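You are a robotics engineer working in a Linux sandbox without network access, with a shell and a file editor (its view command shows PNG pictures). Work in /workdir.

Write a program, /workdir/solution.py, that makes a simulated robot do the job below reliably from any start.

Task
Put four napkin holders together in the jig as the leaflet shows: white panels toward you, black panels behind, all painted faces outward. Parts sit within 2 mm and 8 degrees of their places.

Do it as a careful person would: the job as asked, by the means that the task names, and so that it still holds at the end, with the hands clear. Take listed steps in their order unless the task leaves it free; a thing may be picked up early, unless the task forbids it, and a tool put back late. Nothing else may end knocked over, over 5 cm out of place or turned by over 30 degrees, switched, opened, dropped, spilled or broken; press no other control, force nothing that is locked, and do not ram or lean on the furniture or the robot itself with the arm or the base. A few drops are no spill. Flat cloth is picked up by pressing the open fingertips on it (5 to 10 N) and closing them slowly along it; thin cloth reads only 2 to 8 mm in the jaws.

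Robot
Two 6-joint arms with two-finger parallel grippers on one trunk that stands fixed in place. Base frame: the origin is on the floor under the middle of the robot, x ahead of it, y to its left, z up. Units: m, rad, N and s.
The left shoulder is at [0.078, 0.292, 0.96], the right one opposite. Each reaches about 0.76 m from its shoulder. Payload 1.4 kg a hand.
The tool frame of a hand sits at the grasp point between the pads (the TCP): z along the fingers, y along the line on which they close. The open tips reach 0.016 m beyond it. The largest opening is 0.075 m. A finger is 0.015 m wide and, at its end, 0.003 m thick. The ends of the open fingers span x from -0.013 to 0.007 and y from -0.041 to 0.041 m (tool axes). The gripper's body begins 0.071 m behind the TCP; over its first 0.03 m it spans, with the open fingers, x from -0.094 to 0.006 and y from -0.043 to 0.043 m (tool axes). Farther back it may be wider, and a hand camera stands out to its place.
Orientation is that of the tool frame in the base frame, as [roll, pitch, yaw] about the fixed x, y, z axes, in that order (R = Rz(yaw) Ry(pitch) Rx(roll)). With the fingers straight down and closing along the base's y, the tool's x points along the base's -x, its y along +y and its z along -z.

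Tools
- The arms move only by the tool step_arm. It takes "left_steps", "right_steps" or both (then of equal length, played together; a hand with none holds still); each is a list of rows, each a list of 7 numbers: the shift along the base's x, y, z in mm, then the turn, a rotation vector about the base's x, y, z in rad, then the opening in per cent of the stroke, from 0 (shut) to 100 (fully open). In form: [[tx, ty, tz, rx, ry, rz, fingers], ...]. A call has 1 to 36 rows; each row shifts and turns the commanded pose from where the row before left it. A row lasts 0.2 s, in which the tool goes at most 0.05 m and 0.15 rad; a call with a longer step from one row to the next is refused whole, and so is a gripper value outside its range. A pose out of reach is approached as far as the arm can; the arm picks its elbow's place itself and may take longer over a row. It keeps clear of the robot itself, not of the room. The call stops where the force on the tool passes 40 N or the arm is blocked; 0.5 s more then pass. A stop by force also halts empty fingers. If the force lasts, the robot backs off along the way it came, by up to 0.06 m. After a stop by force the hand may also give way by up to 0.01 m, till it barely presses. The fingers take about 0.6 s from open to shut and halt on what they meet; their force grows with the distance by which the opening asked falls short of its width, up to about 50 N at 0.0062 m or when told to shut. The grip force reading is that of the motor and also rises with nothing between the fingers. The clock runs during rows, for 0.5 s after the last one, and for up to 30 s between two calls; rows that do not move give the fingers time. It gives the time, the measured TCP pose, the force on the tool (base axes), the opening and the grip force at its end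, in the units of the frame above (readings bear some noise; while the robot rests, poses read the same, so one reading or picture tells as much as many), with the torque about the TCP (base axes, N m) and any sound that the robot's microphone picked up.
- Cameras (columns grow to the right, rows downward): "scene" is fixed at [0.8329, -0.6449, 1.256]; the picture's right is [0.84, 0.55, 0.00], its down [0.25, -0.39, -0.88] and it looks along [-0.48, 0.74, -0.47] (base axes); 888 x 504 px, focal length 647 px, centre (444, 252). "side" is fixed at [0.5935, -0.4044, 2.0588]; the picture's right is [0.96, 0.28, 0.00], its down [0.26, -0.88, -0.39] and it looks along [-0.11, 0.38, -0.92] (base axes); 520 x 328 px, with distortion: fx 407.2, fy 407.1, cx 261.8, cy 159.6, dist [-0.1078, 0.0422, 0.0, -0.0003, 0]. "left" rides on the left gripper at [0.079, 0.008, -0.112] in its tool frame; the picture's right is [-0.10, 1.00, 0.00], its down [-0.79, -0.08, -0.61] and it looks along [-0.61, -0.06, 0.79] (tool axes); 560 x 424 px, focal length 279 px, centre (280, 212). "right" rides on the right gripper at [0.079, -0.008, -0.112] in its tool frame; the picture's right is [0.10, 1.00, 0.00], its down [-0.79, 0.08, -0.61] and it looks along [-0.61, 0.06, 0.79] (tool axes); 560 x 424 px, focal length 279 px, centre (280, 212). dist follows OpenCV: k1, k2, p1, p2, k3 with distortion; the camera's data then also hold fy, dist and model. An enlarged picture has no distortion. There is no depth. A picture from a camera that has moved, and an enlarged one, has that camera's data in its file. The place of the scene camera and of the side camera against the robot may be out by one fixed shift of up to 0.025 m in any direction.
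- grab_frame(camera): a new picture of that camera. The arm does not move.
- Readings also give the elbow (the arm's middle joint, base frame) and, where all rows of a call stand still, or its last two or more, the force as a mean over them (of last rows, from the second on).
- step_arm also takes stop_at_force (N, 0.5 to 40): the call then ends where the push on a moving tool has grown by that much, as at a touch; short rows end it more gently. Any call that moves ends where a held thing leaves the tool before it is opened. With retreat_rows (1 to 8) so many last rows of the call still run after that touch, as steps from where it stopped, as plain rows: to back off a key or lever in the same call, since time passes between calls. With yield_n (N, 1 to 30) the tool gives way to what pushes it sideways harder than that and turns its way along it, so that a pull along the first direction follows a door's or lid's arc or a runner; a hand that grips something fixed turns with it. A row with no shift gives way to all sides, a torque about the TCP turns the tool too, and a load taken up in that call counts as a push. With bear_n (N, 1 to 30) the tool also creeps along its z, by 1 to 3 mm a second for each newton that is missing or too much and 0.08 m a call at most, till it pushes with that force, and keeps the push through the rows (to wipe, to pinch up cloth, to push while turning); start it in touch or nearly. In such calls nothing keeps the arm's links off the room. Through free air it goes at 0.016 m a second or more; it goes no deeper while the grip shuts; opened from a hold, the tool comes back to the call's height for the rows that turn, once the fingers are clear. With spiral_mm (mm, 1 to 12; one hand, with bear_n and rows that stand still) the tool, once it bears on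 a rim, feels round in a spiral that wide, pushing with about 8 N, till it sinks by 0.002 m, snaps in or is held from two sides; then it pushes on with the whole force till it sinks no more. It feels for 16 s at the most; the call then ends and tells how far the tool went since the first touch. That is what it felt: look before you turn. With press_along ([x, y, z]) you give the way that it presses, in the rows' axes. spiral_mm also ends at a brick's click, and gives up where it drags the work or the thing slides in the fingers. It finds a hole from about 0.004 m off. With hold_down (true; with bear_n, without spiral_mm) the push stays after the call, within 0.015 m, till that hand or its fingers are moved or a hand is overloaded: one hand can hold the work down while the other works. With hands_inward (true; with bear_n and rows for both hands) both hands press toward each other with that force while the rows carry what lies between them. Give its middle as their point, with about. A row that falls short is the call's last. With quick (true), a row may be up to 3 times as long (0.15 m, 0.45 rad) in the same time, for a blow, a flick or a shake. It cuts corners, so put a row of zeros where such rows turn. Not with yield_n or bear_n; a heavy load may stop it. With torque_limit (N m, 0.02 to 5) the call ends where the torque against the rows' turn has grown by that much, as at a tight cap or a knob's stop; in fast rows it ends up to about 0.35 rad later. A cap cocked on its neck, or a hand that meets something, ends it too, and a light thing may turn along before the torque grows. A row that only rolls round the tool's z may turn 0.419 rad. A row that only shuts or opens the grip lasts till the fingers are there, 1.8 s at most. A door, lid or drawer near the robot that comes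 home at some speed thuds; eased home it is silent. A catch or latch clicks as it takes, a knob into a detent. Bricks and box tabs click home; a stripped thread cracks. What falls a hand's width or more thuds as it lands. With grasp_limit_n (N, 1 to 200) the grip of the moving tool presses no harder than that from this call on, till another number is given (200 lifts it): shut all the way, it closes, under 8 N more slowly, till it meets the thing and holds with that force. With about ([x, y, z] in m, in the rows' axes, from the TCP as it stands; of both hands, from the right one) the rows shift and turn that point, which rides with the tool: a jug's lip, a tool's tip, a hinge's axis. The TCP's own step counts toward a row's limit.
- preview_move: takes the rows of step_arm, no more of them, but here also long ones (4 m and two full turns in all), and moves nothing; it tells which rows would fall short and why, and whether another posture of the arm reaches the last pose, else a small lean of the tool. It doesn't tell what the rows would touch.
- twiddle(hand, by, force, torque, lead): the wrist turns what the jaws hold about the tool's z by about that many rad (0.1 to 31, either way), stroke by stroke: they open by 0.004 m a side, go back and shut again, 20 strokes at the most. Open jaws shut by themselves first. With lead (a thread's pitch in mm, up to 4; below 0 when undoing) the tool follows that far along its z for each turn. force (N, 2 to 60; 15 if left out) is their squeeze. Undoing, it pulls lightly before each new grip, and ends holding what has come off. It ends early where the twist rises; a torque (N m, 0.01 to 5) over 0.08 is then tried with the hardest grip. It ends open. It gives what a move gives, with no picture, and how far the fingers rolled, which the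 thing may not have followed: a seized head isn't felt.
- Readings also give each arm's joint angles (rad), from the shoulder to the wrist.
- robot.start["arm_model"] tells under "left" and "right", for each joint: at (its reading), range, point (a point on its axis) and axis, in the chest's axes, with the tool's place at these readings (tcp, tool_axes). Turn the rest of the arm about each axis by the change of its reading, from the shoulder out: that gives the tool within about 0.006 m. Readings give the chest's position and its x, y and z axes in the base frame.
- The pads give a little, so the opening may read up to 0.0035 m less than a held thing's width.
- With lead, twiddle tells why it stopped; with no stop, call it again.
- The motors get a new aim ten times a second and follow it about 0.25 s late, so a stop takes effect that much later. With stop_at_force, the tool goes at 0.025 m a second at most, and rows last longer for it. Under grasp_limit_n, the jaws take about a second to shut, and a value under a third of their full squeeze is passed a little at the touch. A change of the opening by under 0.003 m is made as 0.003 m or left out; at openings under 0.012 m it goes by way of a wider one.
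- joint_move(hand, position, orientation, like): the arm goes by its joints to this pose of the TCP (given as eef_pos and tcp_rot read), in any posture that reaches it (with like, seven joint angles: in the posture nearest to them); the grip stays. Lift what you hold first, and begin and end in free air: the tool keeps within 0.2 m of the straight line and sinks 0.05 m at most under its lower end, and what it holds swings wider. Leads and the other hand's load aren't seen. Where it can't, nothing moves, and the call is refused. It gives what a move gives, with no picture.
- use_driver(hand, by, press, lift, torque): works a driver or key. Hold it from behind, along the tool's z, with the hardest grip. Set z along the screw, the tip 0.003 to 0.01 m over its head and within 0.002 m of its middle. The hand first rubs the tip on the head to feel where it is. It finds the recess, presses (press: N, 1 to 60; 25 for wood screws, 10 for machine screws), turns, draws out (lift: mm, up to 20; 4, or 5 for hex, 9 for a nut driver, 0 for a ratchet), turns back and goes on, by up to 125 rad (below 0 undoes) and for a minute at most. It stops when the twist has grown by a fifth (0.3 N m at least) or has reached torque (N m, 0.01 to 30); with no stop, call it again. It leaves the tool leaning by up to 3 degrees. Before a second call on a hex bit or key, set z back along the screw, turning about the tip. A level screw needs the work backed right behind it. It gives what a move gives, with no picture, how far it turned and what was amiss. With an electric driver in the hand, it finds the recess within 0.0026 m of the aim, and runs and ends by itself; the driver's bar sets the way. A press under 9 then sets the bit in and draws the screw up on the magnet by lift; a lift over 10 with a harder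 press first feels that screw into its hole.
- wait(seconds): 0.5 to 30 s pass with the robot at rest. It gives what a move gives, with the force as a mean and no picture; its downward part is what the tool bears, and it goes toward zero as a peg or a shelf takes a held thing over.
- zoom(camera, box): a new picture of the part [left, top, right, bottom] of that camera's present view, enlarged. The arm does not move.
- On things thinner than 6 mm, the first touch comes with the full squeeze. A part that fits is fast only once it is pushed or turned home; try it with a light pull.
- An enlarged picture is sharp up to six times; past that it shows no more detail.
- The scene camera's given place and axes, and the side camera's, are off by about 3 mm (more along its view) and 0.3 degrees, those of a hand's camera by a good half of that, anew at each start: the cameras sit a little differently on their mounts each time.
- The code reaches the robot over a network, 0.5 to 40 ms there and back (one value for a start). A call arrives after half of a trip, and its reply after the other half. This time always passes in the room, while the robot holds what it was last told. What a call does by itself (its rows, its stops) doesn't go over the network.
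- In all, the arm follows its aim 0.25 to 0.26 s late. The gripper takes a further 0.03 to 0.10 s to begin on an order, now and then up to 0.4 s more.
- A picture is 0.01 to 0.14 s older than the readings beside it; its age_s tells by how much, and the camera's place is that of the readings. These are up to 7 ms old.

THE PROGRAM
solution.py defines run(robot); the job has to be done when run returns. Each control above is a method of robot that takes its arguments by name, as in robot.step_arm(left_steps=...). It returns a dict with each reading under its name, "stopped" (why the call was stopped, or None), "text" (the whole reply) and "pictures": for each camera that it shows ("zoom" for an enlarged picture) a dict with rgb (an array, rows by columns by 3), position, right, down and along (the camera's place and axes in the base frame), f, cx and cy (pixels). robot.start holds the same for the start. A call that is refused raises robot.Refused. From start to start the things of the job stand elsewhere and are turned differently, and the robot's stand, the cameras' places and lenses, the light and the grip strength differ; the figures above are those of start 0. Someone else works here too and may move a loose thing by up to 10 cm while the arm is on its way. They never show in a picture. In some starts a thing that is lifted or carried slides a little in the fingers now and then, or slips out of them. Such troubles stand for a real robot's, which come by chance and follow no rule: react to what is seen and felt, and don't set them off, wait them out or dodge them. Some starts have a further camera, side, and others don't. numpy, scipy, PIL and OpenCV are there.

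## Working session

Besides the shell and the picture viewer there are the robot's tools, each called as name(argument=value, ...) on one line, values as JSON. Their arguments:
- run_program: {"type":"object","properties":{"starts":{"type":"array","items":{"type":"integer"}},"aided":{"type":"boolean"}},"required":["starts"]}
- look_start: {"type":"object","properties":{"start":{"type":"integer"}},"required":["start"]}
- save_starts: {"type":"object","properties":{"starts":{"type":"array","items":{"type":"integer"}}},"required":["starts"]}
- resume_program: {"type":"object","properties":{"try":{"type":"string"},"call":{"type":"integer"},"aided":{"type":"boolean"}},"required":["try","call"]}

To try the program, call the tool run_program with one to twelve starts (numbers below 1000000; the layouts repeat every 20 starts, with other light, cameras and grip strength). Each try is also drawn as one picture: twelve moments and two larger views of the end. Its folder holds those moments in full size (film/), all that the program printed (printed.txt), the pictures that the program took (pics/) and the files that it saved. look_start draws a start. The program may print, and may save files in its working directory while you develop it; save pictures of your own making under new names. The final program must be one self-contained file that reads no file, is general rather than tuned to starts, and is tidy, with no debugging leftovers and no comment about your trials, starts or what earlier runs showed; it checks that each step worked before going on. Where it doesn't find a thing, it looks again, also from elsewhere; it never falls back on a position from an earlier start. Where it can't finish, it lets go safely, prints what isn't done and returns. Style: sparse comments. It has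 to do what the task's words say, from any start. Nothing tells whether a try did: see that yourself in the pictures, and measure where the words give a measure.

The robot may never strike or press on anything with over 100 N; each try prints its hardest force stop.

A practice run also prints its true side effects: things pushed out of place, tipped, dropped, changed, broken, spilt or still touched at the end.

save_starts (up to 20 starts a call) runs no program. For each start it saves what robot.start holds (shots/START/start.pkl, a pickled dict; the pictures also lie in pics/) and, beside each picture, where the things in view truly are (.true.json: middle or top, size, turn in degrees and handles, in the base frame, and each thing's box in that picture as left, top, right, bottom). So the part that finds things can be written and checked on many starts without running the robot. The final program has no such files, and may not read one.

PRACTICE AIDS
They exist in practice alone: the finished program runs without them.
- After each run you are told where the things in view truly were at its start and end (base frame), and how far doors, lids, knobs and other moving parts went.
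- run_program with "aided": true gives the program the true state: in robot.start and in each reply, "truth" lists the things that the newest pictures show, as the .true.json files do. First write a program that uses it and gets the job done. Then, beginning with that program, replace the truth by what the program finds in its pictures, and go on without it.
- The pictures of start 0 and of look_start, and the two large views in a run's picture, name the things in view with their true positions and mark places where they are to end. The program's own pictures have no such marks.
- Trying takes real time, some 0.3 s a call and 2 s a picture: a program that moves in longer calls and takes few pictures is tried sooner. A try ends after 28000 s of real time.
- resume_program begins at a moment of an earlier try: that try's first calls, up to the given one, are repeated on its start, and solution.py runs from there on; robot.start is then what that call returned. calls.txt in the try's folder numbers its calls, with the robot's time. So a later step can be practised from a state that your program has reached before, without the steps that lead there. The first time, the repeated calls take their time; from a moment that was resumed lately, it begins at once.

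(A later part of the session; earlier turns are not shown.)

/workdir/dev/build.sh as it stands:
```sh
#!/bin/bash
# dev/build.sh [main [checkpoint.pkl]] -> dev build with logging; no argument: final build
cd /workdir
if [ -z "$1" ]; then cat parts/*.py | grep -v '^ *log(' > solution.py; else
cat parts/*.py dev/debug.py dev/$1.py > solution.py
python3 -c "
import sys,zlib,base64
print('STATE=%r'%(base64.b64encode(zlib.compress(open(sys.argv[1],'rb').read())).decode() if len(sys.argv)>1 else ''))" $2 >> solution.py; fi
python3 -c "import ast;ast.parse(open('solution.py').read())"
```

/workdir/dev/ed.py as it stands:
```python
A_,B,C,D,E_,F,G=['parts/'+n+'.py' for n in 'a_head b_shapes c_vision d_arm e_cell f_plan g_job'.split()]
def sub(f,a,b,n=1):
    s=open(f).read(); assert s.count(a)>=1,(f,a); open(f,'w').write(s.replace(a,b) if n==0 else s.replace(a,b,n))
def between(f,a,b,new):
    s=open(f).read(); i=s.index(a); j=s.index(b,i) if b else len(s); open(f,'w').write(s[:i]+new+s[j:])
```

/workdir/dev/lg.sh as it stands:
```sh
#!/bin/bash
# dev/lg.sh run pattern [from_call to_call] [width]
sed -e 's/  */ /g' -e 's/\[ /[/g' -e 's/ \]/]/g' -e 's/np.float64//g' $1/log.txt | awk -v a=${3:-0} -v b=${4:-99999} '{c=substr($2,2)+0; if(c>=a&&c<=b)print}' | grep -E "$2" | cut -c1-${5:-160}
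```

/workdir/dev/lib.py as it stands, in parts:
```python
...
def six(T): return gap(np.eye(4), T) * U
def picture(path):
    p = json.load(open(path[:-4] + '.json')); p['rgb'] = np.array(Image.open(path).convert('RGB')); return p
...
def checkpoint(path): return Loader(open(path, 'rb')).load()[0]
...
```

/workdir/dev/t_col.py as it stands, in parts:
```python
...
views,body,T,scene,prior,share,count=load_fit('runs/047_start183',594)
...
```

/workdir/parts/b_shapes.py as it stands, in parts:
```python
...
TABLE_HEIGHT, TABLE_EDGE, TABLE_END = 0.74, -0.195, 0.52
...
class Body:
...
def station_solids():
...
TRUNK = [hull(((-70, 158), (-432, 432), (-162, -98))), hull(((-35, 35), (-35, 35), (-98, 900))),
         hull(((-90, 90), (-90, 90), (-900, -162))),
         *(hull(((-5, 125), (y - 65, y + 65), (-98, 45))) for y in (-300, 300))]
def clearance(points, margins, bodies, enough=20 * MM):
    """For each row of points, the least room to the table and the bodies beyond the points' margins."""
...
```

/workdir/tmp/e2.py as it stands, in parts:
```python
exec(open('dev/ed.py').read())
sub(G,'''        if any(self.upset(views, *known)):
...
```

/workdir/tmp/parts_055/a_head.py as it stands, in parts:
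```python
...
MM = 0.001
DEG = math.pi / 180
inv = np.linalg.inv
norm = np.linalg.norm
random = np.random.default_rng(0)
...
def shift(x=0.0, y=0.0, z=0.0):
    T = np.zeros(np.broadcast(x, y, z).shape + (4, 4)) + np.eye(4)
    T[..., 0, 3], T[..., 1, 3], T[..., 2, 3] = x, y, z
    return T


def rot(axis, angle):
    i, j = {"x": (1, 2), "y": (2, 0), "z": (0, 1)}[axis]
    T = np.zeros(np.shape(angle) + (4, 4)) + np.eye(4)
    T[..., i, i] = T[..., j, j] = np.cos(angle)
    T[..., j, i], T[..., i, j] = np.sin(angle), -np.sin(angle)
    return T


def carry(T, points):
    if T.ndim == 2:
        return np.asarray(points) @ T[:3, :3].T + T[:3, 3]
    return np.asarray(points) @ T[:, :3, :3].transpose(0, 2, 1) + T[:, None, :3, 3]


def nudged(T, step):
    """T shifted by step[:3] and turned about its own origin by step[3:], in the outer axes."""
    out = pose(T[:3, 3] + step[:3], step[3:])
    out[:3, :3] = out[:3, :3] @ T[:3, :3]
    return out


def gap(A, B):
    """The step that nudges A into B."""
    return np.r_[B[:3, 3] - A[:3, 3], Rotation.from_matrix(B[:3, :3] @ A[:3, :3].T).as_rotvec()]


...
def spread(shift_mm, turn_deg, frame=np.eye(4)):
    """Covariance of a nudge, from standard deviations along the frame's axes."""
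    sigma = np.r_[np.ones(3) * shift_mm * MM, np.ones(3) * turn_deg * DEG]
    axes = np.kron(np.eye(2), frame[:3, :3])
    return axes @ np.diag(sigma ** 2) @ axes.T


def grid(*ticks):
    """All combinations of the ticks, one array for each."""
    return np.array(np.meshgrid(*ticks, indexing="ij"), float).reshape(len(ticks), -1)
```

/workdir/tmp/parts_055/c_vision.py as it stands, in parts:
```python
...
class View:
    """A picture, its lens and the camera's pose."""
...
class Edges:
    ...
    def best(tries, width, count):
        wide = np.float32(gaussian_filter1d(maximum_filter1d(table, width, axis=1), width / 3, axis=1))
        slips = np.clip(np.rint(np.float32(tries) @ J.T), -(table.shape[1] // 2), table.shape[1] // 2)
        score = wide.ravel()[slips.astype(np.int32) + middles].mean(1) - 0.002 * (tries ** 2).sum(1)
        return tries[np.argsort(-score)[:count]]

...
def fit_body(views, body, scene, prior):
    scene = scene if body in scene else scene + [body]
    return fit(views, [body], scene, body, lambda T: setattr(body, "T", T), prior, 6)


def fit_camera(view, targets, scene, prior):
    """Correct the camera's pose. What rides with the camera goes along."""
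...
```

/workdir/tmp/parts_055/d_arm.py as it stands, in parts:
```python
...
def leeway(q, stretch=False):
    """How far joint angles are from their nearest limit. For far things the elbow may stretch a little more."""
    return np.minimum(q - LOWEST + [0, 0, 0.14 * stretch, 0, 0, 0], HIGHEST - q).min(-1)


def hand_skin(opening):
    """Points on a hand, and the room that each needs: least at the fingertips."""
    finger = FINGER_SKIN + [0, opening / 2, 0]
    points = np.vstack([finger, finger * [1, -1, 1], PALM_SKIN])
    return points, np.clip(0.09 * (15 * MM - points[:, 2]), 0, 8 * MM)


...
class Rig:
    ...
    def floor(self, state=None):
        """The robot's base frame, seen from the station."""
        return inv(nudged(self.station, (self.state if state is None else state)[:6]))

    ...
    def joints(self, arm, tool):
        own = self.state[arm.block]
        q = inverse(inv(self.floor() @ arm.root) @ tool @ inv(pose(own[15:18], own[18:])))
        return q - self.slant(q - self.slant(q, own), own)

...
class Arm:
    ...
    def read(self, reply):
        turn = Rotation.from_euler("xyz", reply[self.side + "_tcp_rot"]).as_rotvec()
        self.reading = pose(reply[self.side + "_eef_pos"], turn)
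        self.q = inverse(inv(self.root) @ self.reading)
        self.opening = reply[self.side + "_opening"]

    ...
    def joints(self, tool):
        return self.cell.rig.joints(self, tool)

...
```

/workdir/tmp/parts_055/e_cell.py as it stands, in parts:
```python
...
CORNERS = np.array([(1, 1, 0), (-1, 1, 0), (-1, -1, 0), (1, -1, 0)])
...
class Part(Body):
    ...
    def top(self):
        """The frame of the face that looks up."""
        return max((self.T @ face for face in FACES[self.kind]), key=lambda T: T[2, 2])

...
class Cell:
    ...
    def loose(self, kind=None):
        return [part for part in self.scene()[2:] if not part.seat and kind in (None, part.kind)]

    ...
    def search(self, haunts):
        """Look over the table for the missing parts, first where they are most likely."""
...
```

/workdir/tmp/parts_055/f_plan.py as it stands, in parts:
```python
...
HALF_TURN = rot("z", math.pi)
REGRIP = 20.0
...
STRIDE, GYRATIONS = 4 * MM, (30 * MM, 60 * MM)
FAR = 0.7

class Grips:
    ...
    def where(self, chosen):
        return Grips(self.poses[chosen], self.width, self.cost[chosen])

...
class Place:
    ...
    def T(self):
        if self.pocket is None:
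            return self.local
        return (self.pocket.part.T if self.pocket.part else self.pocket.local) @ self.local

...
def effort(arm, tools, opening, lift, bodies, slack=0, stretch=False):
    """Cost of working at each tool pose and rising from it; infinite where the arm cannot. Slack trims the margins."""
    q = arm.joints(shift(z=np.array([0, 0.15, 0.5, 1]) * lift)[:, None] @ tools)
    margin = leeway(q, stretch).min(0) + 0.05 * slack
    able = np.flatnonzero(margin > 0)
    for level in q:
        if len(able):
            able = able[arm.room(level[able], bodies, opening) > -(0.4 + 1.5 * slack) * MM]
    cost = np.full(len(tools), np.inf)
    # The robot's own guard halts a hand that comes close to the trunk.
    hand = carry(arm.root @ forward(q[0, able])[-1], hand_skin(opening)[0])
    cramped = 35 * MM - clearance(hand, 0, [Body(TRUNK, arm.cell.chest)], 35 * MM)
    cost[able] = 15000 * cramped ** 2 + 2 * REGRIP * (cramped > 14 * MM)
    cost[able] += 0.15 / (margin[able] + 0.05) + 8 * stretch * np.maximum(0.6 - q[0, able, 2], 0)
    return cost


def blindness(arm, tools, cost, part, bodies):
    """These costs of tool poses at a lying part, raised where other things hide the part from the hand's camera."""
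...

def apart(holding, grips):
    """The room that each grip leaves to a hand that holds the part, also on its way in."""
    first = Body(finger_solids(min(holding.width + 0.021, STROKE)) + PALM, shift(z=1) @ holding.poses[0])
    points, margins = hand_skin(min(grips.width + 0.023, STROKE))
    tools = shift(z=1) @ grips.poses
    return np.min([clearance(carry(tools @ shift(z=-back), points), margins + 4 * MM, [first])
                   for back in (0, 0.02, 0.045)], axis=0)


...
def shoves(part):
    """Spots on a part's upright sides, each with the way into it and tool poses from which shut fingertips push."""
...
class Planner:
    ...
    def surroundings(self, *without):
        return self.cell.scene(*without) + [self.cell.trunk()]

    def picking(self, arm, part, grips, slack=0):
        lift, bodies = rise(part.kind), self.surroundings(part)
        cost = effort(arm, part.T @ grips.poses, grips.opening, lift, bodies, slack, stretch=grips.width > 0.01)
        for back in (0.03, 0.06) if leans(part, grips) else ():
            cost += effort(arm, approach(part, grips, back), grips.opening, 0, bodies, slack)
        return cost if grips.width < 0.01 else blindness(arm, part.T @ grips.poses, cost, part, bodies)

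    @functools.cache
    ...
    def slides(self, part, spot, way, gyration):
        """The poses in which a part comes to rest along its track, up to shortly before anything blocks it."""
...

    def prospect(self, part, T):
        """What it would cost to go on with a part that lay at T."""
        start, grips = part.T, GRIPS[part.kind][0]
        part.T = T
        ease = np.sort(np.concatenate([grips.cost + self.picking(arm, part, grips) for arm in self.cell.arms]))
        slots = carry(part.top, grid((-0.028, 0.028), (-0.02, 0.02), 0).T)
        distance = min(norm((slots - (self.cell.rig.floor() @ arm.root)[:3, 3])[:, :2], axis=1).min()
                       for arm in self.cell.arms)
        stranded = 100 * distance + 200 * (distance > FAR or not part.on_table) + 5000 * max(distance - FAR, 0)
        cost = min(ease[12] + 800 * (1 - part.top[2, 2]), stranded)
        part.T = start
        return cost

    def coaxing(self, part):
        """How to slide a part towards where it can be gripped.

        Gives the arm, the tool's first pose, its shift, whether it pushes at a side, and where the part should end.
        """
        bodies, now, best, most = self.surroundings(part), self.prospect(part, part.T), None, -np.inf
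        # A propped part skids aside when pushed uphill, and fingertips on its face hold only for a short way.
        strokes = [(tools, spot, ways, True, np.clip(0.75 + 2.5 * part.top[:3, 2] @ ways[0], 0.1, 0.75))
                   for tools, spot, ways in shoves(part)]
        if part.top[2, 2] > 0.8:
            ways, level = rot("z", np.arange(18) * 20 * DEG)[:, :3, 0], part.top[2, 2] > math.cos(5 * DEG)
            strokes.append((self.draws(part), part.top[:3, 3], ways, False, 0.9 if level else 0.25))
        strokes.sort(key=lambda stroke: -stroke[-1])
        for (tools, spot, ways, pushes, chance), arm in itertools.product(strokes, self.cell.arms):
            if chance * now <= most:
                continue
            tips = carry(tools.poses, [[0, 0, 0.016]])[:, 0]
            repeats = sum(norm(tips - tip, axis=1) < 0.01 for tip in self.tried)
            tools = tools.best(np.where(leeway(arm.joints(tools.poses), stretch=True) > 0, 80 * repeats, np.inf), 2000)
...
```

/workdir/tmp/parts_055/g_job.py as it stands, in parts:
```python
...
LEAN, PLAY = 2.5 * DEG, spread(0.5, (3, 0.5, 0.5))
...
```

```bash
cd /workdir; python3 - <<'E'
exec(open('dev/ed.py').read())
sub(F,'''    cramped = 35 * MM - clearance(hand, 0, [Body(TRUNK, arm.cell.chest)], 35 * MM)
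    cost[able] = 15000 * cramped ** 2 + 2 * REGRIP * (cramped > 14 * MM)
''','''    cramped = 25 * MM - clearance(hand, 0, [Body(TRUNK, arm.cell.chest)], 25 * MM)
    cost[able] = np.where(cramped < 18 * MM, 30000 * cramped ** 2, np.inf)
''')
sub(F,'''        if part.top[2, 2] > 0.8:
            ways, level''','''        # Near its shoulder an arm is too stiff to bear on a face lightly.
        if part.top[2, 2] > 0.8 and self.distance(part) > NEAR:
            ways, level''')
sub(F,'''        slots = carry(part.top, grid((-0.028, 0.028), (-0.02, 0.02), 0).T)
        distance = min(norm((slots - (self.cell.rig.floor() @ arm.root)[:3, 3])[:, :2], axis=1).min()
                       for arm in self.cell.arms)
''','''        distance = self.distance(part)
''')
sub(F,'''    def prospect(self, part, T):''','''    def distance(self, part):
        """How far a lying part's nearest slot is from the nearest shoulder."""
        slots = carry(inv(self.cell.rig.floor()) @ part.top, grid((-0.028, 0.028), (-0.02, 0.02), 0).T)
        return min(norm((slots - arm.root[:3, 3])[:, :2], axis=1).min() for arm in self.cell.arms)

    def prospect(self, part, T):''')
sub(F,'FAR = 0.7','NEAR, FAR = 0.2, 0.7')
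E
python3 dev/t_near3.py runs/054_start305/k0121.pkl | tail -12
```

```text
base in floor frame [201.06 381.3  762.3   -2.52   1.27 -45.91]
0 0 0
0 1 5
   [ 40.19   0.    11.91   0.   173.5    0.  ] 4.8 [0.19 0.11 2.41 0.61 0.09 0.96] finger 17(0)[ 175.  317. -124.] palm0 31(0)[189. 334. -98.] palm1 49(0)[205. 330. -83.] palm2 15(0)[143. 431. -83.] palm3 23(0)[159. 411. -75.] wrist 75
   [ 26.19   2.49   8.27  -0.77 172.98 -13.61] 6.1 [0.31 0.24 2.3  0.75 0.16 1.1 ] finger 15(0)[ 173.  331. -142.] palm0 31(0)[ 189.  350. -122.]  palm2 15(0)[160. 433. -83.] palm3 21(0)[164. 434. -78.] wrist 77
   [ 34.19   0.    11.91   0.   173.5    0.  ] 6.2 [0.21 0.1  2.42 0.61 0.09 0.99] finger 13(0)[ 171.  321. -124.] palm0 27(0)[185. 338. -98.] palm1 45(0)[200. 335. -83.] palm2 15(0)[136. 432. -83.] palm3 23(0)[158. 418. -75.] wrist 71
   [ 44.19   0.    11.91   0.   173.5    0.  ] 7.2 [0.17 0.12 2.4  0.61 0.09 0.95] finger 20(0)[ 178.  314. -124.] palm0 34(0)[192. 331. -98.]  palm2 15(0)[150. 432. -83.] palm3 24(0)[158. 404. -74.] wrist 77
   [ 26.19   0.    11.91   0.   173.5    0.  ] 11.0 [0.25 0.09 2.44 0.61 0.09 1.03] finger 8(0)[ 166.  327. -124.] palm0 21(0)[179. 344. -97.] palm1 40(0)[195. 340. -83.] palm2 16(0)[127. 434. -82.] palm3 23(0)[159. 431. -75.] wrist 67
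1 0 0
1 1 0
32.59054660797119 213.83401350306585 ('left', array([-371.33,   87.17,   23.97,  108.41, -100.12,   -5.93]), array([ -2.31, -83.97,   0.  ]), True, array([-377.2 ,  -29.82,   20.4 ,   -0.  ,   -0.  ,   -1.57]), np.float64(206.29126434887866), '     wrist 137')
```

```bash
cd /workdir; cat > dev/t_near6.py <<'E'
exec(open('dev/lib.py').read())
def log(*a): pass
job=checkpoint('runs/054_start305/k0121.pkl'); cell=job.cell; plan=job.plan; arm=cell.arms[0]; arm.barred=[]
part=min(cell.loose('base'),key=lambda p:p.T[0,3]); part.T=shift(-.3746,.0461,.0205)@rot('z',-1.6*DEG); bodies=plan.surroundings(part)
for tools,spot,ways in shoves(part):
    n0=len(tools.poses); t=tools.best(np.where(leeway(arm.joints(tools.poses),stretch=True)>0,0,np.inf),2000); n1=len(t.poses)
    cost=effort(arm,t.poses,0,.03,bodies+[part],stretch=True); t2=t.best(blindness(arm,t.poses,cost,part,bodies),60)
    print((spot/MM).round(),ways[0].round(1),n0,n1,np.isfinite(cost).sum(),t2.cost[:1],six(t2.poses[0]) if len(t2.poses) else '',[len(plan.slides(part,spot,ways[0],g)) for g in GYRATIONS])
for v in (46,56,66,76): print(v,[round(plan.prospect(part,shift(-.3746,v*MM,.0205)@rot('z',a*DEG)),1) for a in (-30,-15,0,15,30)])
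E
python3 dev/t_near6.py
```

```text
[-325.   45.   18.] [-1.  0.  0.] 27922 2000 28 [0.59] [-311.32   49.09   25.2   108.37 -128.71  -16.8 ] [35, 35]
[-324.   53.   18.] [-1.  0.  0.] 27922 2000 12 [3.73] [-311.87   57.48   27.1    96.98 -147.5    -1.29] [42, 37]
[-325.   36.   18.] [-1.  0.  0.] 27922 2000 0 []  [42, 37]
[-324.   62.   18.] [-1.  0.  0.] 27922 2000 15 [2.71] [-312.11   58.57   26.96  115.54 -116.59   -0.59] [31, 35]
[-325.   27.   18.] [-1.  0.  0.] 27922 2000 5 [5.98] [-314.83   21.     28.21  120.07 -127.76   -1.79] [31, 35]
[-374.   71.   18.] [-0. -1.  0.] 27925 2000 1175 [0.31] [-373.44   85.08   25.53  143.23  -96.68   10.77] [49, 49]
[-356.   71.   18.] [-0. -1.  0.] 27925 2000 1172 [1.35] [-355.95   84.59   25.53  143.23  -96.68   10.77] [27, 38]
[-391.   72.   18.] [-0. -1.  0.] 27925 2000 1159 [1.4] [-391.2    87.82   23.85  145.    -69.98    6.56] [27, 38]
[-339.   70.   18.] [-0. -1.  0.] 27925 2000 107 [3.02] [-341.12   84.52   25.33  158.24  -12.02  -12.02] [19, 24]
[-409.   72.   18.] [-0. -1.  0.] 27925 2000 551 [2.59] [-405.31   85.63   25.67  147.34  -78.09  -14.26] [19, 24]
[-425.   47.   18.] [ 1. -0.  0.] 28032 2000 7 [6.92] [-436.16   58.83   23.49  126.47   -6.11    5.41] [10, 10]
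[-424.   56.   18.] [ 1. -0.  0.] 28032 2000 47 [4.04] [-435.41   67.45   23.52  126.72   -0.64   -2.64] [11, 11]
[-425.   39.   18.] [ 1. -0.  0.] 28032 2000 0 []  [11, 12]
[-424.   65.   18.] [ 1. -0.  0.] 28032 2000 137 [3.48] [-436.45   74.71   23.24  134.78  -12.56   11.2 ] [12, 12]
[-425.   30.   18.] [ 1. -0.  0.] 28032 2000 0 []  [13, 13]
[-375.   21.   18.] [0. 1. 0.] 27902 2000 0 []  [49, 49]
[-358.   21.   18.] [0. 1. 0.] 27902 2000 0 []  [27, 38]
[-393.   22.   18.] [0. 1. 0.] 27902 2000 0 []  [27, 38]
[-340.   20.   18.] [0. 1. 0.] 27902 2000 0 []  [19, 24]
[-410.   22.   18.] [0. 1. 0.] 27902 2000 0 []  [19, 24]
46 [np.float64(213.8), np.float64(214.5), np.float64(213.8), np.float64(213.2), np.float64(212.9)]
56 [np.float64(214.7), np.float64(215.5), np.float64(214.7), np.float64(214.2), np.float64(213.9)]
66 [np.float64(215.7), np.float64(11.2), np.float64(9.0), np.float64(215.2), np.float64(35.1)]
76 [np.float64(10.5), np.float64(4.6), np.float64(4.1), np.float64(4.9), np.float64(8.4)]
```

```bash
cd /workdir; python3 - <<'E'
exec(open('dev/ed.py').read())
sub(F,'''        # Near its shoulder an arm is too stiff to bear on a face lightly.
        if part.top[2, 2] > 0.8 and self.distance(part) > NEAR:
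''','''        if part.top[2, 2] > 0.8:
''')
E
dev/build.sh main_b runs/054_start305/k0121.pkl
```

```text
(no output)
```

resume_program(try="054_start305", call=121)

```text
start 305: the program ran to its end; ended at 415 s after 91 calls; force stops 0; side effects: none; picture: runs/056_start305/film.png
truly, at the start (base frame, m): white panel middle [0.221, 0.193, 0.783], turned -45.0 degrees; white panel middle [0.255, 0.227, 0.783], turned -45.0 degrees; white panel middle [0.289, 0.261, 0.783], turned -45.0 degrees; white panel middle [0.323, 0.295, 0.783], turned -45.0 degrees; white base middle [0.314, 0.396, 0.743], turned 119.0 degrees; white base middle [0.202, 0.379, 0.758], turned -46.0 degrees; black panel middle [0.546, -0.132, 0.783], turned -45.0 degrees; black panel middle [0.58, -0.098, 0.783], turned -45.0 degrees; black panel middle [0.614, -0.064, 0.783], turned -45.0 degrees; black panel middle [0.648, -0.031, 0.783], turned -45.0 degrees; white base middle [0.483, 0.052, 0.759], turned 167.0 degrees; white base middle [0.501, -0.219, 0.743], turned 51.0 degrees; leaflet middle [0.694, 0.184, 0.873], turned -55.0 degrees
truly, at the end (base frame, m): white panel middle [0.221, 0.193, 0.783], turned -45.0 degrees; white panel middle [0.255, 0.227, 0.783], turned -45.0 degrees; white panel middle [0.289, 0.261, 0.783], turned -45.0 degrees; white panel middle [0.323, 0.295, 0.783], turned -45.0 degrees; white base middle [0.357, 0.094, 0.755], turned 135.0 degrees; white base middle [0.513, 0.069, 0.755], turned -45.0 degrees; black panel middle [0.546, -0.132, 0.783], turned -45.0 degrees; black panel middle [0.58, -0.098, 0.783], turned -45.0 degrees; black panel middle [0.614, -0.064, 0.783], turned -45.0 degrees; black panel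 middle [0.648, -0.031, 0.783], turned -45.0 degrees; white base middle [0.422, 0.159, 0.755], turned 135.0 degrees; white base middle [0.448, 0.003, 0.755], turned -45.0 degrees
DONE
cpu 60 setbacks: []
```

```bash
cd /workdir; dev/lg.sh runs/056_start305 "CHOOSE|SETBACK|STROKE|GRIP|STOP|LAY|HAND| l [0-9]+ cmd" 121 165 200 | head -50
```

```text
 209.3 c121 CHOOSE base [-375.11 46.15 21.52 -2.72 0.21 -1.58] [(40.6)] None
 209.3 c121 STROKE left draw [-361.19 61.69 39.08 163.15 -73.76 -4.45] [-14.59 82.72 0.] to [-388.31 120.99 5.5 -0. -0. -1.58]
 246.5 c125 l 3 cmd [0. 0. 0. 0. 0. 0.] got [-0.1 -0.4 -0. -0.3 0.1 0.] F [0. -0. -0.] open 0.0 e1.50/1.74 
 253.6 c126 l 32 cmd [-38.8 -29.9 -233.9 -12.5 2.6 68.5] got [-36.9 -30.9 -233.6 -13.1 1.8 68.7] F [1. 2. 1.] open 0.0 e2.30/2.54 
 255.9 c129 l 2 cmd [-2. -2.5 -27.3 2.7 0.1 0.] got [-1.9 -2.5 -26.8 2.4 0.2 0.1] F [-1. 1. 1.] open 0.0 e2.39/2.63 {'stop_at_force': 28}
 262.7 c131 l 29 cmd [-13.1 82.8 6.1 -0.1 -0. 0.] got [-14.7 83.3 5.9 0.3 -0.1 0.3] F [1. -2. -1.] open 0.0 e2.06/2.30 {'stop_at_force': 28}
 263.8 c132 l 3 cmd [0. 0.3 30.1 0. -0. 0.] got [-0.7 -0.9 29.4 -0.2 0. 0.] F [1. -1. -1.] open 0.0 e2.02/2.26 
 266.9 c134 l 11 cmd [-10.9 -16.1 67.6 -9.9 5.5 6.6] got [-11.3 -16.2 67.7 -9.9 5.7 6.5] F [0. -1. -1.] open 0.0 e1.78/2.02 
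 266.9 c135 CHOOSE base [-373.79 46.52 25.17 4.53 4.14 -2.14] [(-28.0)] ('left', array([15. , 2.5 , 7.66, -0. , 179.45, -14.12]), array([32.02]))
 269.6 c136 l 3 cmd [0. 0. 0. 0. 0. 0.] got [0.3 0.5 0.9 -0.1 -0. -0.1] F [-1. -1. -0.] open 60.8 e1.77/2.01 
 276.9 c137 l 33 cmd [64.7 -74.3 -51.7 -9.6 -21.4 -121.8] got [65.6 -71.6 -53.3 -7.5 -19.9 -122.] F [1. 1. 1.] open 60.8 e2.12/2.36 
 279.2 c138 l 9 cmd [-38.4 -7.3 -15.6 1.1 3.5 -16.5] got [-37.6 -8.7 -16.4 1.3 2.7 -16.6] F [1. 1. -0.] open 60.8 e2.29/2.52 
 280.1 c139 l 2 cmd [0.1 1. 0.2 0.2 0.6 0.] got [0.2 1.5 -0. 0.1 0.7 -0.1] F [-1. -2. 0.] open 60.8 e2.28/2.52 
 280.1 c141 CHOOSE base [-375.51 49.54 21.96 3.44 0.28 -1.63] [(43.8)] None
 280.1 c141 STROKE left draw [-348.31 58.07 40.62 -156.83 85.14 -1.05] [-14.59 82.72 0.] to [-388.71 124.39 5.5 0. 0. -1.62]
 303.8 c142 l 3 cmd [0. 0. 0. 0. 0. 0.] got [-0.4 0.6 -0.1 0. 0.1 0.1] F [-1. 0. 0.] open 0.0 e2.28/2.52 
 306.1 c143 l 6 cmd [31.8 54.3 31.2 11.4 -6.1 11.4] got [30.8 53.5 32.2 11.1 -5.4 11.1] F [-2. -1. 1.] open 0.0 e2.13/2.37 
 310.8 c144 l 21 cmd [-2.1 46.6 40.1 17.4 -25.1 87.2] got [-4.6 44. 41.6 13.1 -24.4 87.7] F [1. 0. -1.] open 0.0 e2.11/2.35 
 313.6 c145 l 11 cmd [-18.3 -90.2 -80.6 -23.7 -4.9 21.7] got [-16.6 -87.8 -79.8 -23.6 -5.4 21.8] F [-1. -1. 0.] open 0.0 e2.31/2.55 
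 316.4 c148 l 2 cmd [0.2 -1. -29.4 -3.6 -0.1 0.3] got [0.3 -1.7 -30.1 -3.4 0.1 0.5] F [1. -0. 0.] open 0.0 e2.31/2.55 {'stop_at_force': 28}
 323.2 c150 l 28 cmd [-13. 83. 7.8 -0.1 -0. -0.] got [-14.4 82.3 7.4 -0.3 -0.6 -0.] F [0. 0. -0.] open 0.0 e1.96/2.20 {'stop_at_force': 28}
 324.3 c151 l 3 cmd [0. 0.3 30.1 0. -0. 0.] got [-0.3 0.5 29.7 -0.1 0.1 0.1] F [1. 2. -1.] open 0.0 e1.92/2.16 
 328.7 c153 l 17 cmd [-32.4 -8.3 66.8 -8.9 -4.9 -48.6] got [-33. -7.3 66. -6.5 -4.8 -48.5] F [-0. 1. -0.] open 0.0 e1.66/1.90 
 329.7 c154 l 2 cmd [0.5 -0.5 -0.6 -0.5 -0. -0.1] got [0.6 -0.9 -0.1 -0.4 0.2 -0.] F [-1. -2. 0.] open 0.0 e1.66/1.90 
 329.7 c155 CHOOSE base [-375.35 66.97 20.32 -0. -0.01 8.07] [(-34.9)] ('left', array([13.19, 2.49, 8.27, -0.77, 172.98, -13.61]), array([25.09]))
 332.5 c156 l 3 cmd [0. 0. 0. 0. 0. 0.] got [0.2 0.2 -0.2 -0.4 -0. -0.3] F [0. -1. 0.] open 70.0 e1.65/1.89 
 338.4 c157 l 27 cmd [28.7 -65. -70. 5.9 -17.6 -64.3] got [30.6 -64.9 -70. 7.4 -16.9 -64.3] F [-0. 3. 0.] open 70.0 e2.21/2.45 
 340.0 c160 l 2 cmd [2.4 0.8 -29.3 0.1 -0.3 -0.1] got [2.1 2.2 -28.8 0.2 -0. -0.4] F [0. -0. 0.] open 70.0 e2.25/2.49 
 341.5 c162 l 4 cmd [0.4 -0.7 -16.2 0. -0.2 0.1] got [1.1 -1.2 -16. 0.2 -0.5 -0.] F [-0. -1. 0.] open 70.0 e2.28/2.52 {'stop_at_force': 28}
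 341.5 c163 GRIP err [0.8 -0.82 0.26 0.1 -0.23 -0.29]
 343.1 c164 l 3 cmd [0. 0. 0. 0. 0. 0.] got [0.4 -0.4 -0.2 0. 0.1 -0.1] F [0. 0. 0.] open 48.8 e2.28/2.52 
 344.7 c165 l 5 cmd [0.1 0.2 18. 0. -0. -0.] got [0.3 -0.1 16.2 -0. 0. -0.] F [0. 1. -1.] open 48.8 e2.26/2.50 
```

```bash
cd /workdir; python3 - <<'E'
exec(open('dev/ed.py').read())
sub(F,'''def apart(holding, grips):''','''def snags(tools, opening, cost, bodies):
    """These costs of tool poses, raised where fingertips that stray a little would land on something."""
    able, points = np.flatnonzero(np.isfinite(cost)), hand_skin(opening)[0]
    tips = carry(tools[able], points[points[:, 2] > 5 * MM])
    strays = np.hstack([tips + corner * [2 * MM, 2 * MM, 0] for corner in CORNERS])
    return cost + np.bincount(able, 10 * (clearance(strays, 0, bodies) < -1 * MM), len(cost))


def apart(holding, grips):''')
sub(F,'''        return cost if grips.width < 0.01 else blindness(arm, part.T @ grips.poses, cost, part, bodies)
''','''        if grips.width < 0.01:
            return cost
        tools = part.T @ grips.poses
        return blindness(arm, tools, snags(tools, grips.opening + 0.009, cost, bodies), part, bodies)
''')
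E
grep -n "^CORNERS" parts/*.py; python3 dev/t_near3.py runs/054_start305/k0121.pkl | tail -9 | cut -c1-90; head -30 dev/t_station.py; head -30 dev/t_bases.py; sed -n 175,330p parts/e_cell.py
```

```text
parts/e_cell.py:5:CORNERS = np.array([(1, 1, 0), (-1, 1, 0), (-1, -1, 0), (1, -1, 0)])
0 1 5
   [ 40.19   0.    11.91   0.   173.5    0.  ] 4.8 [0.19 0.11 2.41 0.61 0.09 0.96] finger 
   [ 34.19   0.    11.91   0.   173.5    0.  ] 6.2 [0.21 0.1  2.42 0.61 0.09 0.99] finger 
   [ 44.19   0.    11.91   0.   173.5    0.  ] 7.2 [0.17 0.12 2.4  0.61 0.09 0.95] finger 
   [ 26.19   0.    11.91   0.   173.5    0.  ] 11.0 [0.25 0.09 2.44 0.61 0.09 1.03] finger
   [ 26.19   2.49   8.27  -0.77 172.98 -13.61] 16.1 [0.31 0.24 2.3  0.75 0.16 1.1 ] finger
1 0 0
1 1 0
31.306618213653564 213.83401350306585 ('left', array([-358.09,   56.29,   39.81,  154.03, 
import sys,pickle,os;sys.path.insert(0,'/workdir');os.chdir('/workdir/tmp')
from solution import *
class R: pass
from lay import layout
for s in range(20):
    r=R();r.start=pickle.load(open(f'/workdir/shots/{s}/start.pkl','rb'));t=time.time()
    c=Cell(r);_,C,yaw,_=layout(s);o=[]
    for cam,d in(('scene',spread(12,(.4,.4,2))),('left',spread(10,3)),('right',spread(10,3))):
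        S=c.spot_station(View(r.start['pictures'][cam]),d)
        o+=[None if S is None else (((S[:2,3]-C)*1000).round().tolist(),float(round(six(S)[5]-yaw/DEG,1))),open('log.txt').read().split('\n')[-2].split()[5:7]]
    print(s,*o,'%.1f'%(time.time()-t))
print(len(hand_skin(0)[0]),[len(x) for x in LINK_SKINS],c.arms[0].q,r.start['left_joint angles'])
from t_plan import *
for s in range(20):
    s,c=world(f'/workdir/tmp/w_start{s}/world.pkl');P=Planner(c);pk=[Place('base',shift(x,y,.0177)) for y in(.046,-.046) for x in(-.064,.064)]
    for p in c.loose('base'):
        o=P.fetch(p,pk)
        if not o or o[0]>2: print(s,six(p.T).round(0),o and ('%.1f'%o[0],o[1].side,gs(o[2])))
    votes = np.concatenate(votes)
    return len(votes) > 0 and votes.mean() > 0.7


class Cell:
    """The robot, and all that is known of what stands before it."""

    def __init__(self, robot):
        self.robot, self.rig = robot, None
        self.chest = shift(*robot.start["chest position"])
        self.unseen = np.where(abs(FIELD[..., 0]) < 0.48, 1, 0.2)
        self.hints = np.zeros_like(self.unseen)
        self.station = Body(station_solids())
        self.leaflet = Body(leaflet_solids(330), shift(y=0.11))
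        self.arms = left, right = Arm(self, "left"), Arm(self, "right")
        left.other, right.other = right, left
        self.parts = [Part(kind, T, racked=True) for kind, T in RACKS]

    def note(self, reply):
        for arm in self.arms:
            before = arm.q
            arm.read(reply)
            if self.rig:
                self.rig.moved(arm, arm.q - before)
        self.sync()
        for arm in self.arms:
            if arm.load and arm.opening < max(1 * MM, arm.width - 8 * MM):
                part, arm.load = arm.load, None
                self.lose(part)

    def forget(self, part):
        """Count a part as missing, most likely near where it last was."""
        self.parts.remove(part)
        self.unseen = 0.1 + np.exp(-(norm(FIELD[..., :2] - part.T[:2, 3], axis=2) / 0.1) ** 2) * 5

    def lose(self, part):
        self.forget(part)
        raise Setback(f"a {part.kind} part is no longer where it was")

    def wait(self, seconds):
        self.note(self.robot.wait(seconds=seconds))

    def sync(self):
        for arm in self.arms:
            if arm.load:
                arm.load.T = arm.tool @ inv(arm.grasp)

    def shoot(self, camera, box=None):
        if box is None:
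            return View(self.robot.grab_frame(camera=camera)["pictures"][camera])
        return View(self.robot.zoom(camera=camera, box=[float(x) for x in box])["pictures"]["zoom"])

    def scene(self, *without):
        held = [arm.load for arm in self.arms]
        return [self.station, self.leaflet] + [part for part in self.parts if part not in held + list(without)]

    def trunk(self):
        return Body(TRUNK, self.rig.floor() @ self.chest)

    def obstacles(self, arm, *without):
        load = [arm.other.load] if arm.other.load and arm.other.load not in without else []
        return self.scene(*without) + [self.trunk()] + arm.other.bodies() + load

    def spot_station(self, view, doubt):
        """The station's pose in the robot's base frame, if this picture shows it."""
        points = np.stack(np.meshgrid(np.arange(0.1, 1.0, 0.005), np.arange(-0.8, 0.8, 0.005),
                                      TABLE_HEIGHT + 0.014), -1)
        points, view.T = points[:, :, 0], view.stated
        pixels, depth = view.project(points)
        r, g, b = np.moveaxis(view.sample(pixels) * balanced(view), -1, 0)
        wood = (r > 1.05 * g) & (g > 0.7 * r) & (b < 0.65 * r) & (r > 90)
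        shown = view.holds(pixels) & (depth > 0)
        layers = [(np.where(wood, 1, -1) * shown, framed(0.135, 0.095, 0.03)),
                  (np.where((g > 1.15 * r) & (g > 1.1 * b), 1.5, -1.5) * shown, bare_table)]
        for T, _ in matches(layers, points, 0.5, 4):
            T = T @ shift(z=-0.014) @ rot("z", 0 if T[:2, 1] @ T[:2, 3] > 0 else math.pi)
            view.T = inv(T) @ view.stated
            whole = Body(self.station.solids + [moved(solid, part.T) for part in self.parts for solid in part.solids])
            for prior in (doubt, spread(3, 1)):
                result = fit_body([view], whole, [], prior)
            found = T @ whole.T
            if result.share > 0.45 and result.count > 120:
                return shift(*found[:2, 3], TABLE_HEIGHT) @ rot("z", math.atan2(found[1, 0], found[0, 0]))
        return None

    def find_station(self):
        station = self.spot_station(View(self.robot.start["pictures"]["scene"]), spread(12, (0.4, 0.4, 2)))
        rough = station is None
        for swing in (0, -0.5, 0.5):
            for arm in self.arms:
                if station is None:
                    arm.sweep(arm.rest * [0, 1, 1, 1, 1, 1] + [swing, 0.2, -0.2, -0.3, 0, 0])
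                    station = self.spot_station(self.shoot(arm.side), spread(10, 3))
        if station is None:
            raise Setback("the jig is not to be seen")
        self.rig = Rig(station, rough)

    def scene_view(self):
        view = self.shoot("scene")
        view.T = self.rig.floor() @ view.stated
        view.covers = [body for arm in self.arms for body in arm.bodies()] + [self.trunk()]
        view.placed = fit_camera(view, [self.station], self.scene(), spread(14, 0.4)).share > 0.45
        return view

    def find_leaflet(self, views):
        x, y, yaw = grid(np.arange(-0.16, 0.17, 0.01), np.arange(0.09, 0.33, 0.008), np.arange(-24, 25, 3) * DEG)
        tries = shift(x, y) @ rot("z", yaw)
        along, up = grid(np.linspace(-0.2, 0.2, 9), [0.03, 0.1, 0.2, 0.35, 0.6])
        face = np.c_[along, up * 0.134, up * 0.265]
        beside = np.vstack([face[abs(along) > 0.19] * [1.1, 1, 1], face[up < 0.05] * [1, 0, 0] - [0, 0.01, 0]])
        merit = 0
        for view in views:
            pixels = np.stack(np.meshgrid(*(np.arange(0, n, 4.0) for n in view.size)), -1)
            uncovered = view.cast(pixels, view.covers)[2] < 0
            score = likeness(view.sample(pixels) * balanced(view), GREEN, WHITE) * uncovered
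            for points, sign in ((face, 1), (beside, -1)):
                pixels, depth = view.project(carry(tries, points))
                column, row = np.moveaxis(np.clip(pixels, 0, view.size - 4).astype(int) // 4, -1, 0)
                merit += sign * (score[row, column] * view.holds(pixels) * (depth > 0)).mean(1)
        scene, most = [body for body in self.scene() if body is not self.leaflet], 30
        for T in (tries[np.argmax(merit)], self.leaflet.T):
            leaflet = Body(leaflet_solids(), T)
            result = fit_body(views, leaflet, scene, spread((12, 6, 0.5), (0.2, 0.2, 2)))
            if result.share > 0.4 and result.count > most:
                self.leaflet, most = leaflet, result.count

    def loose(self, kind=None):
        return [part for part in self.scene()[2:] if not part.seat and kind in (None, part.kind)]

    def refit(self, part, views, priors, others=()):
        """Correct a part's pose from pictures: True if it is there, False if it is gone, None if it is hidden.

        Wider priors are tried only where the first fit is poor, and other poses to start from where all fail.
        """
        before, held, best = part.T, [arm.load for arm in self.arms if arm.load], None
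        scene = self.scene() + held
        # An empty pocket has the outline of a lying base.
        least, count = 0.6 if part.kind == "base" and part not in held else 0.45, 20
        for prior in priors:
            part.T = before
            result = fit_body(views, part, scene, prior)
            if result.share > least and result.count > count:
                best, least, count = part.T, result.share + 0.1, result.count
                if result.share > 0.65:
                    break
        for part.T in others if best is None else ():
            other = fit_body(views, part, scene, priors[-1])
            if other.share > 0.6 and other.count > count:
                best, count = part.T, other.count
                if other.share > 0.85:
                    break
        part.T = before if best is None else best
        return True if best is not None else False if result.against > 35 and result.share < 0.33 else None

    def ground(self, part, view):
        """One picture tells distance poorly: slide a lying part along the line of sight till it rests on something."""
```

```bash
cd /workdir; python3 - <<'E'
exec(open('dev/ed.py').read())
sub(F,'snags(tools, grips.opening + 0.009, cost, bodies)','snags(tools, grips.opening, cost, bodies)')
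E
cat > dev/t_lean.py <<'E'
exec(open('dev/lib.py').read())
import re
allv=[];nr=[]
for run in sorted(glob.glob(sys.argv[1])):
    if not os.path.exists(run+'/log.txt'): continue
    L=open(run+'/log.txt').read().split('\n'); last={}
    for l in L:
        m=re.search(r'VERIFY (\w+) (\w+ \w+) (\w+) \[(.*)\]',l)
        if m and m[3]=='True': last[m[1],m[2]]=np.array(m[4].split(),float)
    if len(last)<8: continue
    v=np.array(list(last.values())); allv.append(v); nr.append(sum(' RIGHT' in l for l in L))
    print(run[5:],'rightings',nr[-1],'lean',v[:,3].round(1))
v=np.vstack(allv); print('sd',v.std(0),'mean',v.mean(0)); print(np.percentile(abs(v[:,3]),[50,75,90,95,99]))
E
python3 dev/t_lean.py 'runs/05[12]_*'
```

```text
051_start250 rightings 2 lean [-0.5 -0.4 -0.4 -0.2  0.4  0.   0.1  0.5]
051_start251 rightings 7 lean [-0.6 -0.5 -1.1 -0.3 -0.1  0.1 -0.6 -0.3]
051_start252 rightings 3 lean [-0.7  0.   0.2 -0.7 -0.6  0.1 -0.3  0.5]
051_start253 rightings 3 lean [-0.   0.2 -0.  -0.2  0.1  0.1 -0.5  0.3]
051_start254 rightings 3 lean [ 0.4  0.3  1.6 -0.6  0.4 -0.3 -0.2  0.7]
051_start255 rightings 3 lean [-0.4  0.1 -0.2 -0.3  0.4  0.1 -0.8 -0.4]
051_start256 rightings 2 lean [-0.1 -0.2  0.  -0.3  0.3 -0.4  0.2 -0.3]
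051_start257 rightings 3 lean [-0.7 -0.4 -0.  -0.2  0.  -0.8 -0.6 -0.8]
051_start258 rightings 2 lean [ 0.1 -0.3 -0.8 -0.7 -0.4 -0.1  0.4 -1. ]
051_start259 rightings 4 lean [-1.2  0.8 -1.  -0.3  0.1 -0.  -0.8 -0.9]
051_start262 rightings 6 lean [0.  0.3 0.6 1.1 0.2 0.4 0.2 0.6]
051_start268 rightings 15 lean [-0.8 -0.2  0.2 -0.2  0.1  0.2 -1.  -0.9]
052_start260 rightings 4 lean [-0.5  0.1 -1.2 -0.3 -0.3 -0.7 -0.6  0. ]
052_start261 rightings 6 lean [-0.4 -0.8 -0.8 -0.7  0.   0.2 -1.2 -0.8]
052_start263 rightings 1 lean [ 0.1 -0.   0.3  0.5  0.   0.1  0.1 -0.6]
052_start264 rightings 3 lean [-0.4  0.2 -0.2  0.1 -0.1  0.1 -0.3  0.2]
052_start265 rightings 3 lean [-1.4  0.6 -0.5 -0.2  0.2  0.5  0.8 -0.8]
052_start266 rightings 7 lean [-0.5  0.5  0.  -0.5  0.1  0.   0.6 -0.2]
052_start269 rightings 5 lean [-0.2 -0.5 -0.6 -1.4 -0.2 -0.3 -1.4 -0.6]
052_start271 rightings 6 lean [-0.1 -0.2  0.2  0.3 -0.3 -0.   0.1  0.1]
052_start272 rightings 3 lean [-0.1  0.3  0.3 -0.6  0.4  0.2 -0.8 -0.3]
052_start279 rightings 4 lean [-1.5  0.  -1.2  0.3 -0.2 -0.1 -0.7  0. ]
052_start282 rightings 2 lean [-0.7 -0.3 -0.4 -0.2 -0.4 -0.1  1.1 -0.6]
sd [0.32 0.4  0.37 0.5  0.14 0.21] mean [ 0.11  0.19  0.14 -0.19  0.06  0.08]
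[0.32 0.58 0.84 1.13 1.46]
```

```bash
cd /workdir; diff -r tmp/parts_055 parts; cat > dev/t_fin.py <<'E'
exec(open('dev/lib.py').read())
def log(*a): pass
run,cx,cy,yaw=sys.argv[1],*map(float,sys.argv[2:5])
S=shift(cx,cy,TABLE_HEIGHT)@rot('z',yaw*DEG); station=Body(station_solids())
fs=sorted(glob.glob(run+'/pics/*_zoom.png'),key=lambda f:int(os.path.basename(f).split('_')[0]))[-2:]
bases=[Part('base',shift(x,y,.0175)) for y in (.046,-.046) for x in (-.064,.064)]
panels=[Part(k,b.T@T) for b in bases for k,T in (('black',shift(y=.02)@HALF_TURN),('white',shift(y=-.02)))]
scene=[station]+bases+panels; views=[]
for f in fs:
    v=View(picture(f)); v.covers=[]; best=None
    for k in range(40):
        v.T=nudged(inv(S)@v.stated,(k>0)*random.normal(size=6)*np.repeat([6*MM,2.5*DEG],3)); r=fit_camera(v,[station],scene,spread(10,3))
        if best is None or r.count>best[0]: best=(r.count,r.share,v.T)
        if r.share>.75 and r.count>150: break
    v.T=best[2]; r=fit_camera(v,[station],scene,spread(1,.3)); print(f,r.share,r.count); views.append(v)
for p in panels:
    T=p.T; r=fit_body(views,p,scene,PLAY); r=fit_body(views,p,scene,PLAY); c=[0,0,.032]
    print(p.kind,(T[:2,3]/MM).round(),'%.2f %d'%(r.share,r.count),gap(T,p.T)*U,'middle off',(carry(p.T,c)-carry(T,c))/MM,'base frame',carry(S@p.T,c).round(4).tolist())
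E
python3 dev/t_fin.py runs/053_start307 .4648 -.30 -90
```

```text
diff -r tmp/parts_055/b_shapes.py parts/b_shapes.py
154,156c154,156
< TRUNK = [hull(((-100, 153), (-390, 390), (-125, -41))), hull(((-35, 35), (-35, 35), (-41, 900))),
<          hull(((-90, 90), (-90, 90), (-900, -125))),
<          *(hull(((-5, 125), (y - 65, y + 65), (-41, 45))) for y in (-300, 300))]
---
> TRUNK = [hull(((-70, 158), (-432, 432), (-162, -98))), hull(((-35, 35), (-35, 35), (-98, 900))),
>          hull(((-90, 90), (-90, 90), (-900, -162))),
>          *(hull(((-5, 125), (y - 65, y + 65), (-98, 45))) for y in (-300, 300))]
diff -r tmp/parts_055/f_plan.py parts/f_plan.py
8c8
< FAR = 0.7
---
> NEAR, FAR = 0.2, 0.7
105,106c105,106
<     cramped = 35 * MM - clearance(hand, 0, [Body(TRUNK, arm.cell.chest)], 35 * MM)
<     cost[able] = 15000 * cramped ** 2 + 2 * REGRIP * (cramped > 14 * MM)
---
>     cramped = 25 * MM - clearance(hand, 0, [Body(TRUNK, arm.cell.chest)], 25 * MM)
>     cost[able] = np.where(cramped < 18 * MM, 30000 * cramped ** 2, np.inf)
120a121,128
> def snags(tools, opening, cost, bodies):
>     """These costs of tool poses, raised where fingertips that stray a little would land on something."""
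>     able, points = np.flatnonzero(np.isfinite(cost)), hand_skin(opening)[0]
>     tips = carry(tools[able], points[points[:, 2] > 5 * MM])
>     strays = np.hstack([tips + corner * [2 * MM, 2 * MM, 0] for corner in CORNERS])
>     return cost + np.bincount(able, 10 * (clearance(strays, 0, bodies) < -1 * MM), len(cost))
> 
> 
186c194,197
<         return cost if grips.width < 0.01 else blindness(arm, part.T @ grips.poses, cost, part, bodies)
---
>         if grips.width < 0.01:
>             return cost
>         tools = part.T @ grips.poses
>         return blindness(arm, tools, snags(tools, grips.opening, cost, bodies), part, bodies)
373a385,389
>     def distance(self, part):
>         """How far a lying part's nearest slot is from the nearest shoulder."""
>         slots = carry(inv(self.cell.rig.floor()) @ part.top, grid((-0.028, 0.028), (-0.02, 0.02), 0).T)
>         return min(norm((slots - arm.root[:3, 3])[:, :2], axis=1).min() for arm in self.cell.arms)
> 
379,381c395
<         slots = carry(part.top, grid((-0.028, 0.028), (-0.02, 0.02), 0).T)
<         distance = min(norm((slots - (self.cell.rig.floor() @ arm.root)[:3, 3])[:, :2], axis=1).min()
<                        for arm in self.cell.arms)
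---
>         distance = self.distance(part)
runs/053_start307/pics/733_zoom.png 0.7694444444444445 277
runs/053_start307/pics/738_zoom.png 0.9576719576719577 362
black [-64.  66.] 0.94 101 [-0.74 -0.03  0.33 -0.04 -0.11 -0.05] middle off [-0.8  -0.01  0.33] base frame [0.5308, -0.2352, 0.7898]
white [-64.  26.] 0.86 138 [-0.63 -0.29  0.47 -0.23 -0.03  0.28] middle off [-0.65 -0.16  0.47] base frame [0.4906, -0.2353, 0.79]
black [64. 66.] 0.95 122 [-0.08  0.21  0.23  0.9  -0.35 -0.14] middle off [-0.27 -0.29  0.22] base frame [0.5305, -0.3637, 0.7897]
white [64. 26.] 0.99 169 [ 0.26  0.32  0.23  0.17 -0.2   0.31] middle off [0.15 0.22 0.23] base frame [0.491, -0.3641, 0.7897]
black [-64. -26.] 0.85 159 [-0.29 -0.08  0.38  0.18 -0.07  0.08] middle off [-0.33 -0.18  0.38] base frame [0.4386, -0.2357, 0.7899]
white [-64. -66.] 0.85 131 [-0.5  -0.06  0.61  0.48 -0.02  0.05] middle off [-0.51 -0.33  0.61] base frame [0.3985, -0.2355, 0.7901]
black [ 64. -26.] 0.99 94 [ 0.68  0.42  0.56 -0.03 -0.07 -0.27] middle off [0.64 0.44 0.56] base frame [0.4392, -0.3646, 0.7901]
white [ 64. -66.] 0.68 21 [ 0.19  0.04  0.04  2.35  0.19 -0.12] middle off [ 0.3  -1.28  0.02] base frame [0.3975, -0.3643, 0.7895]
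```

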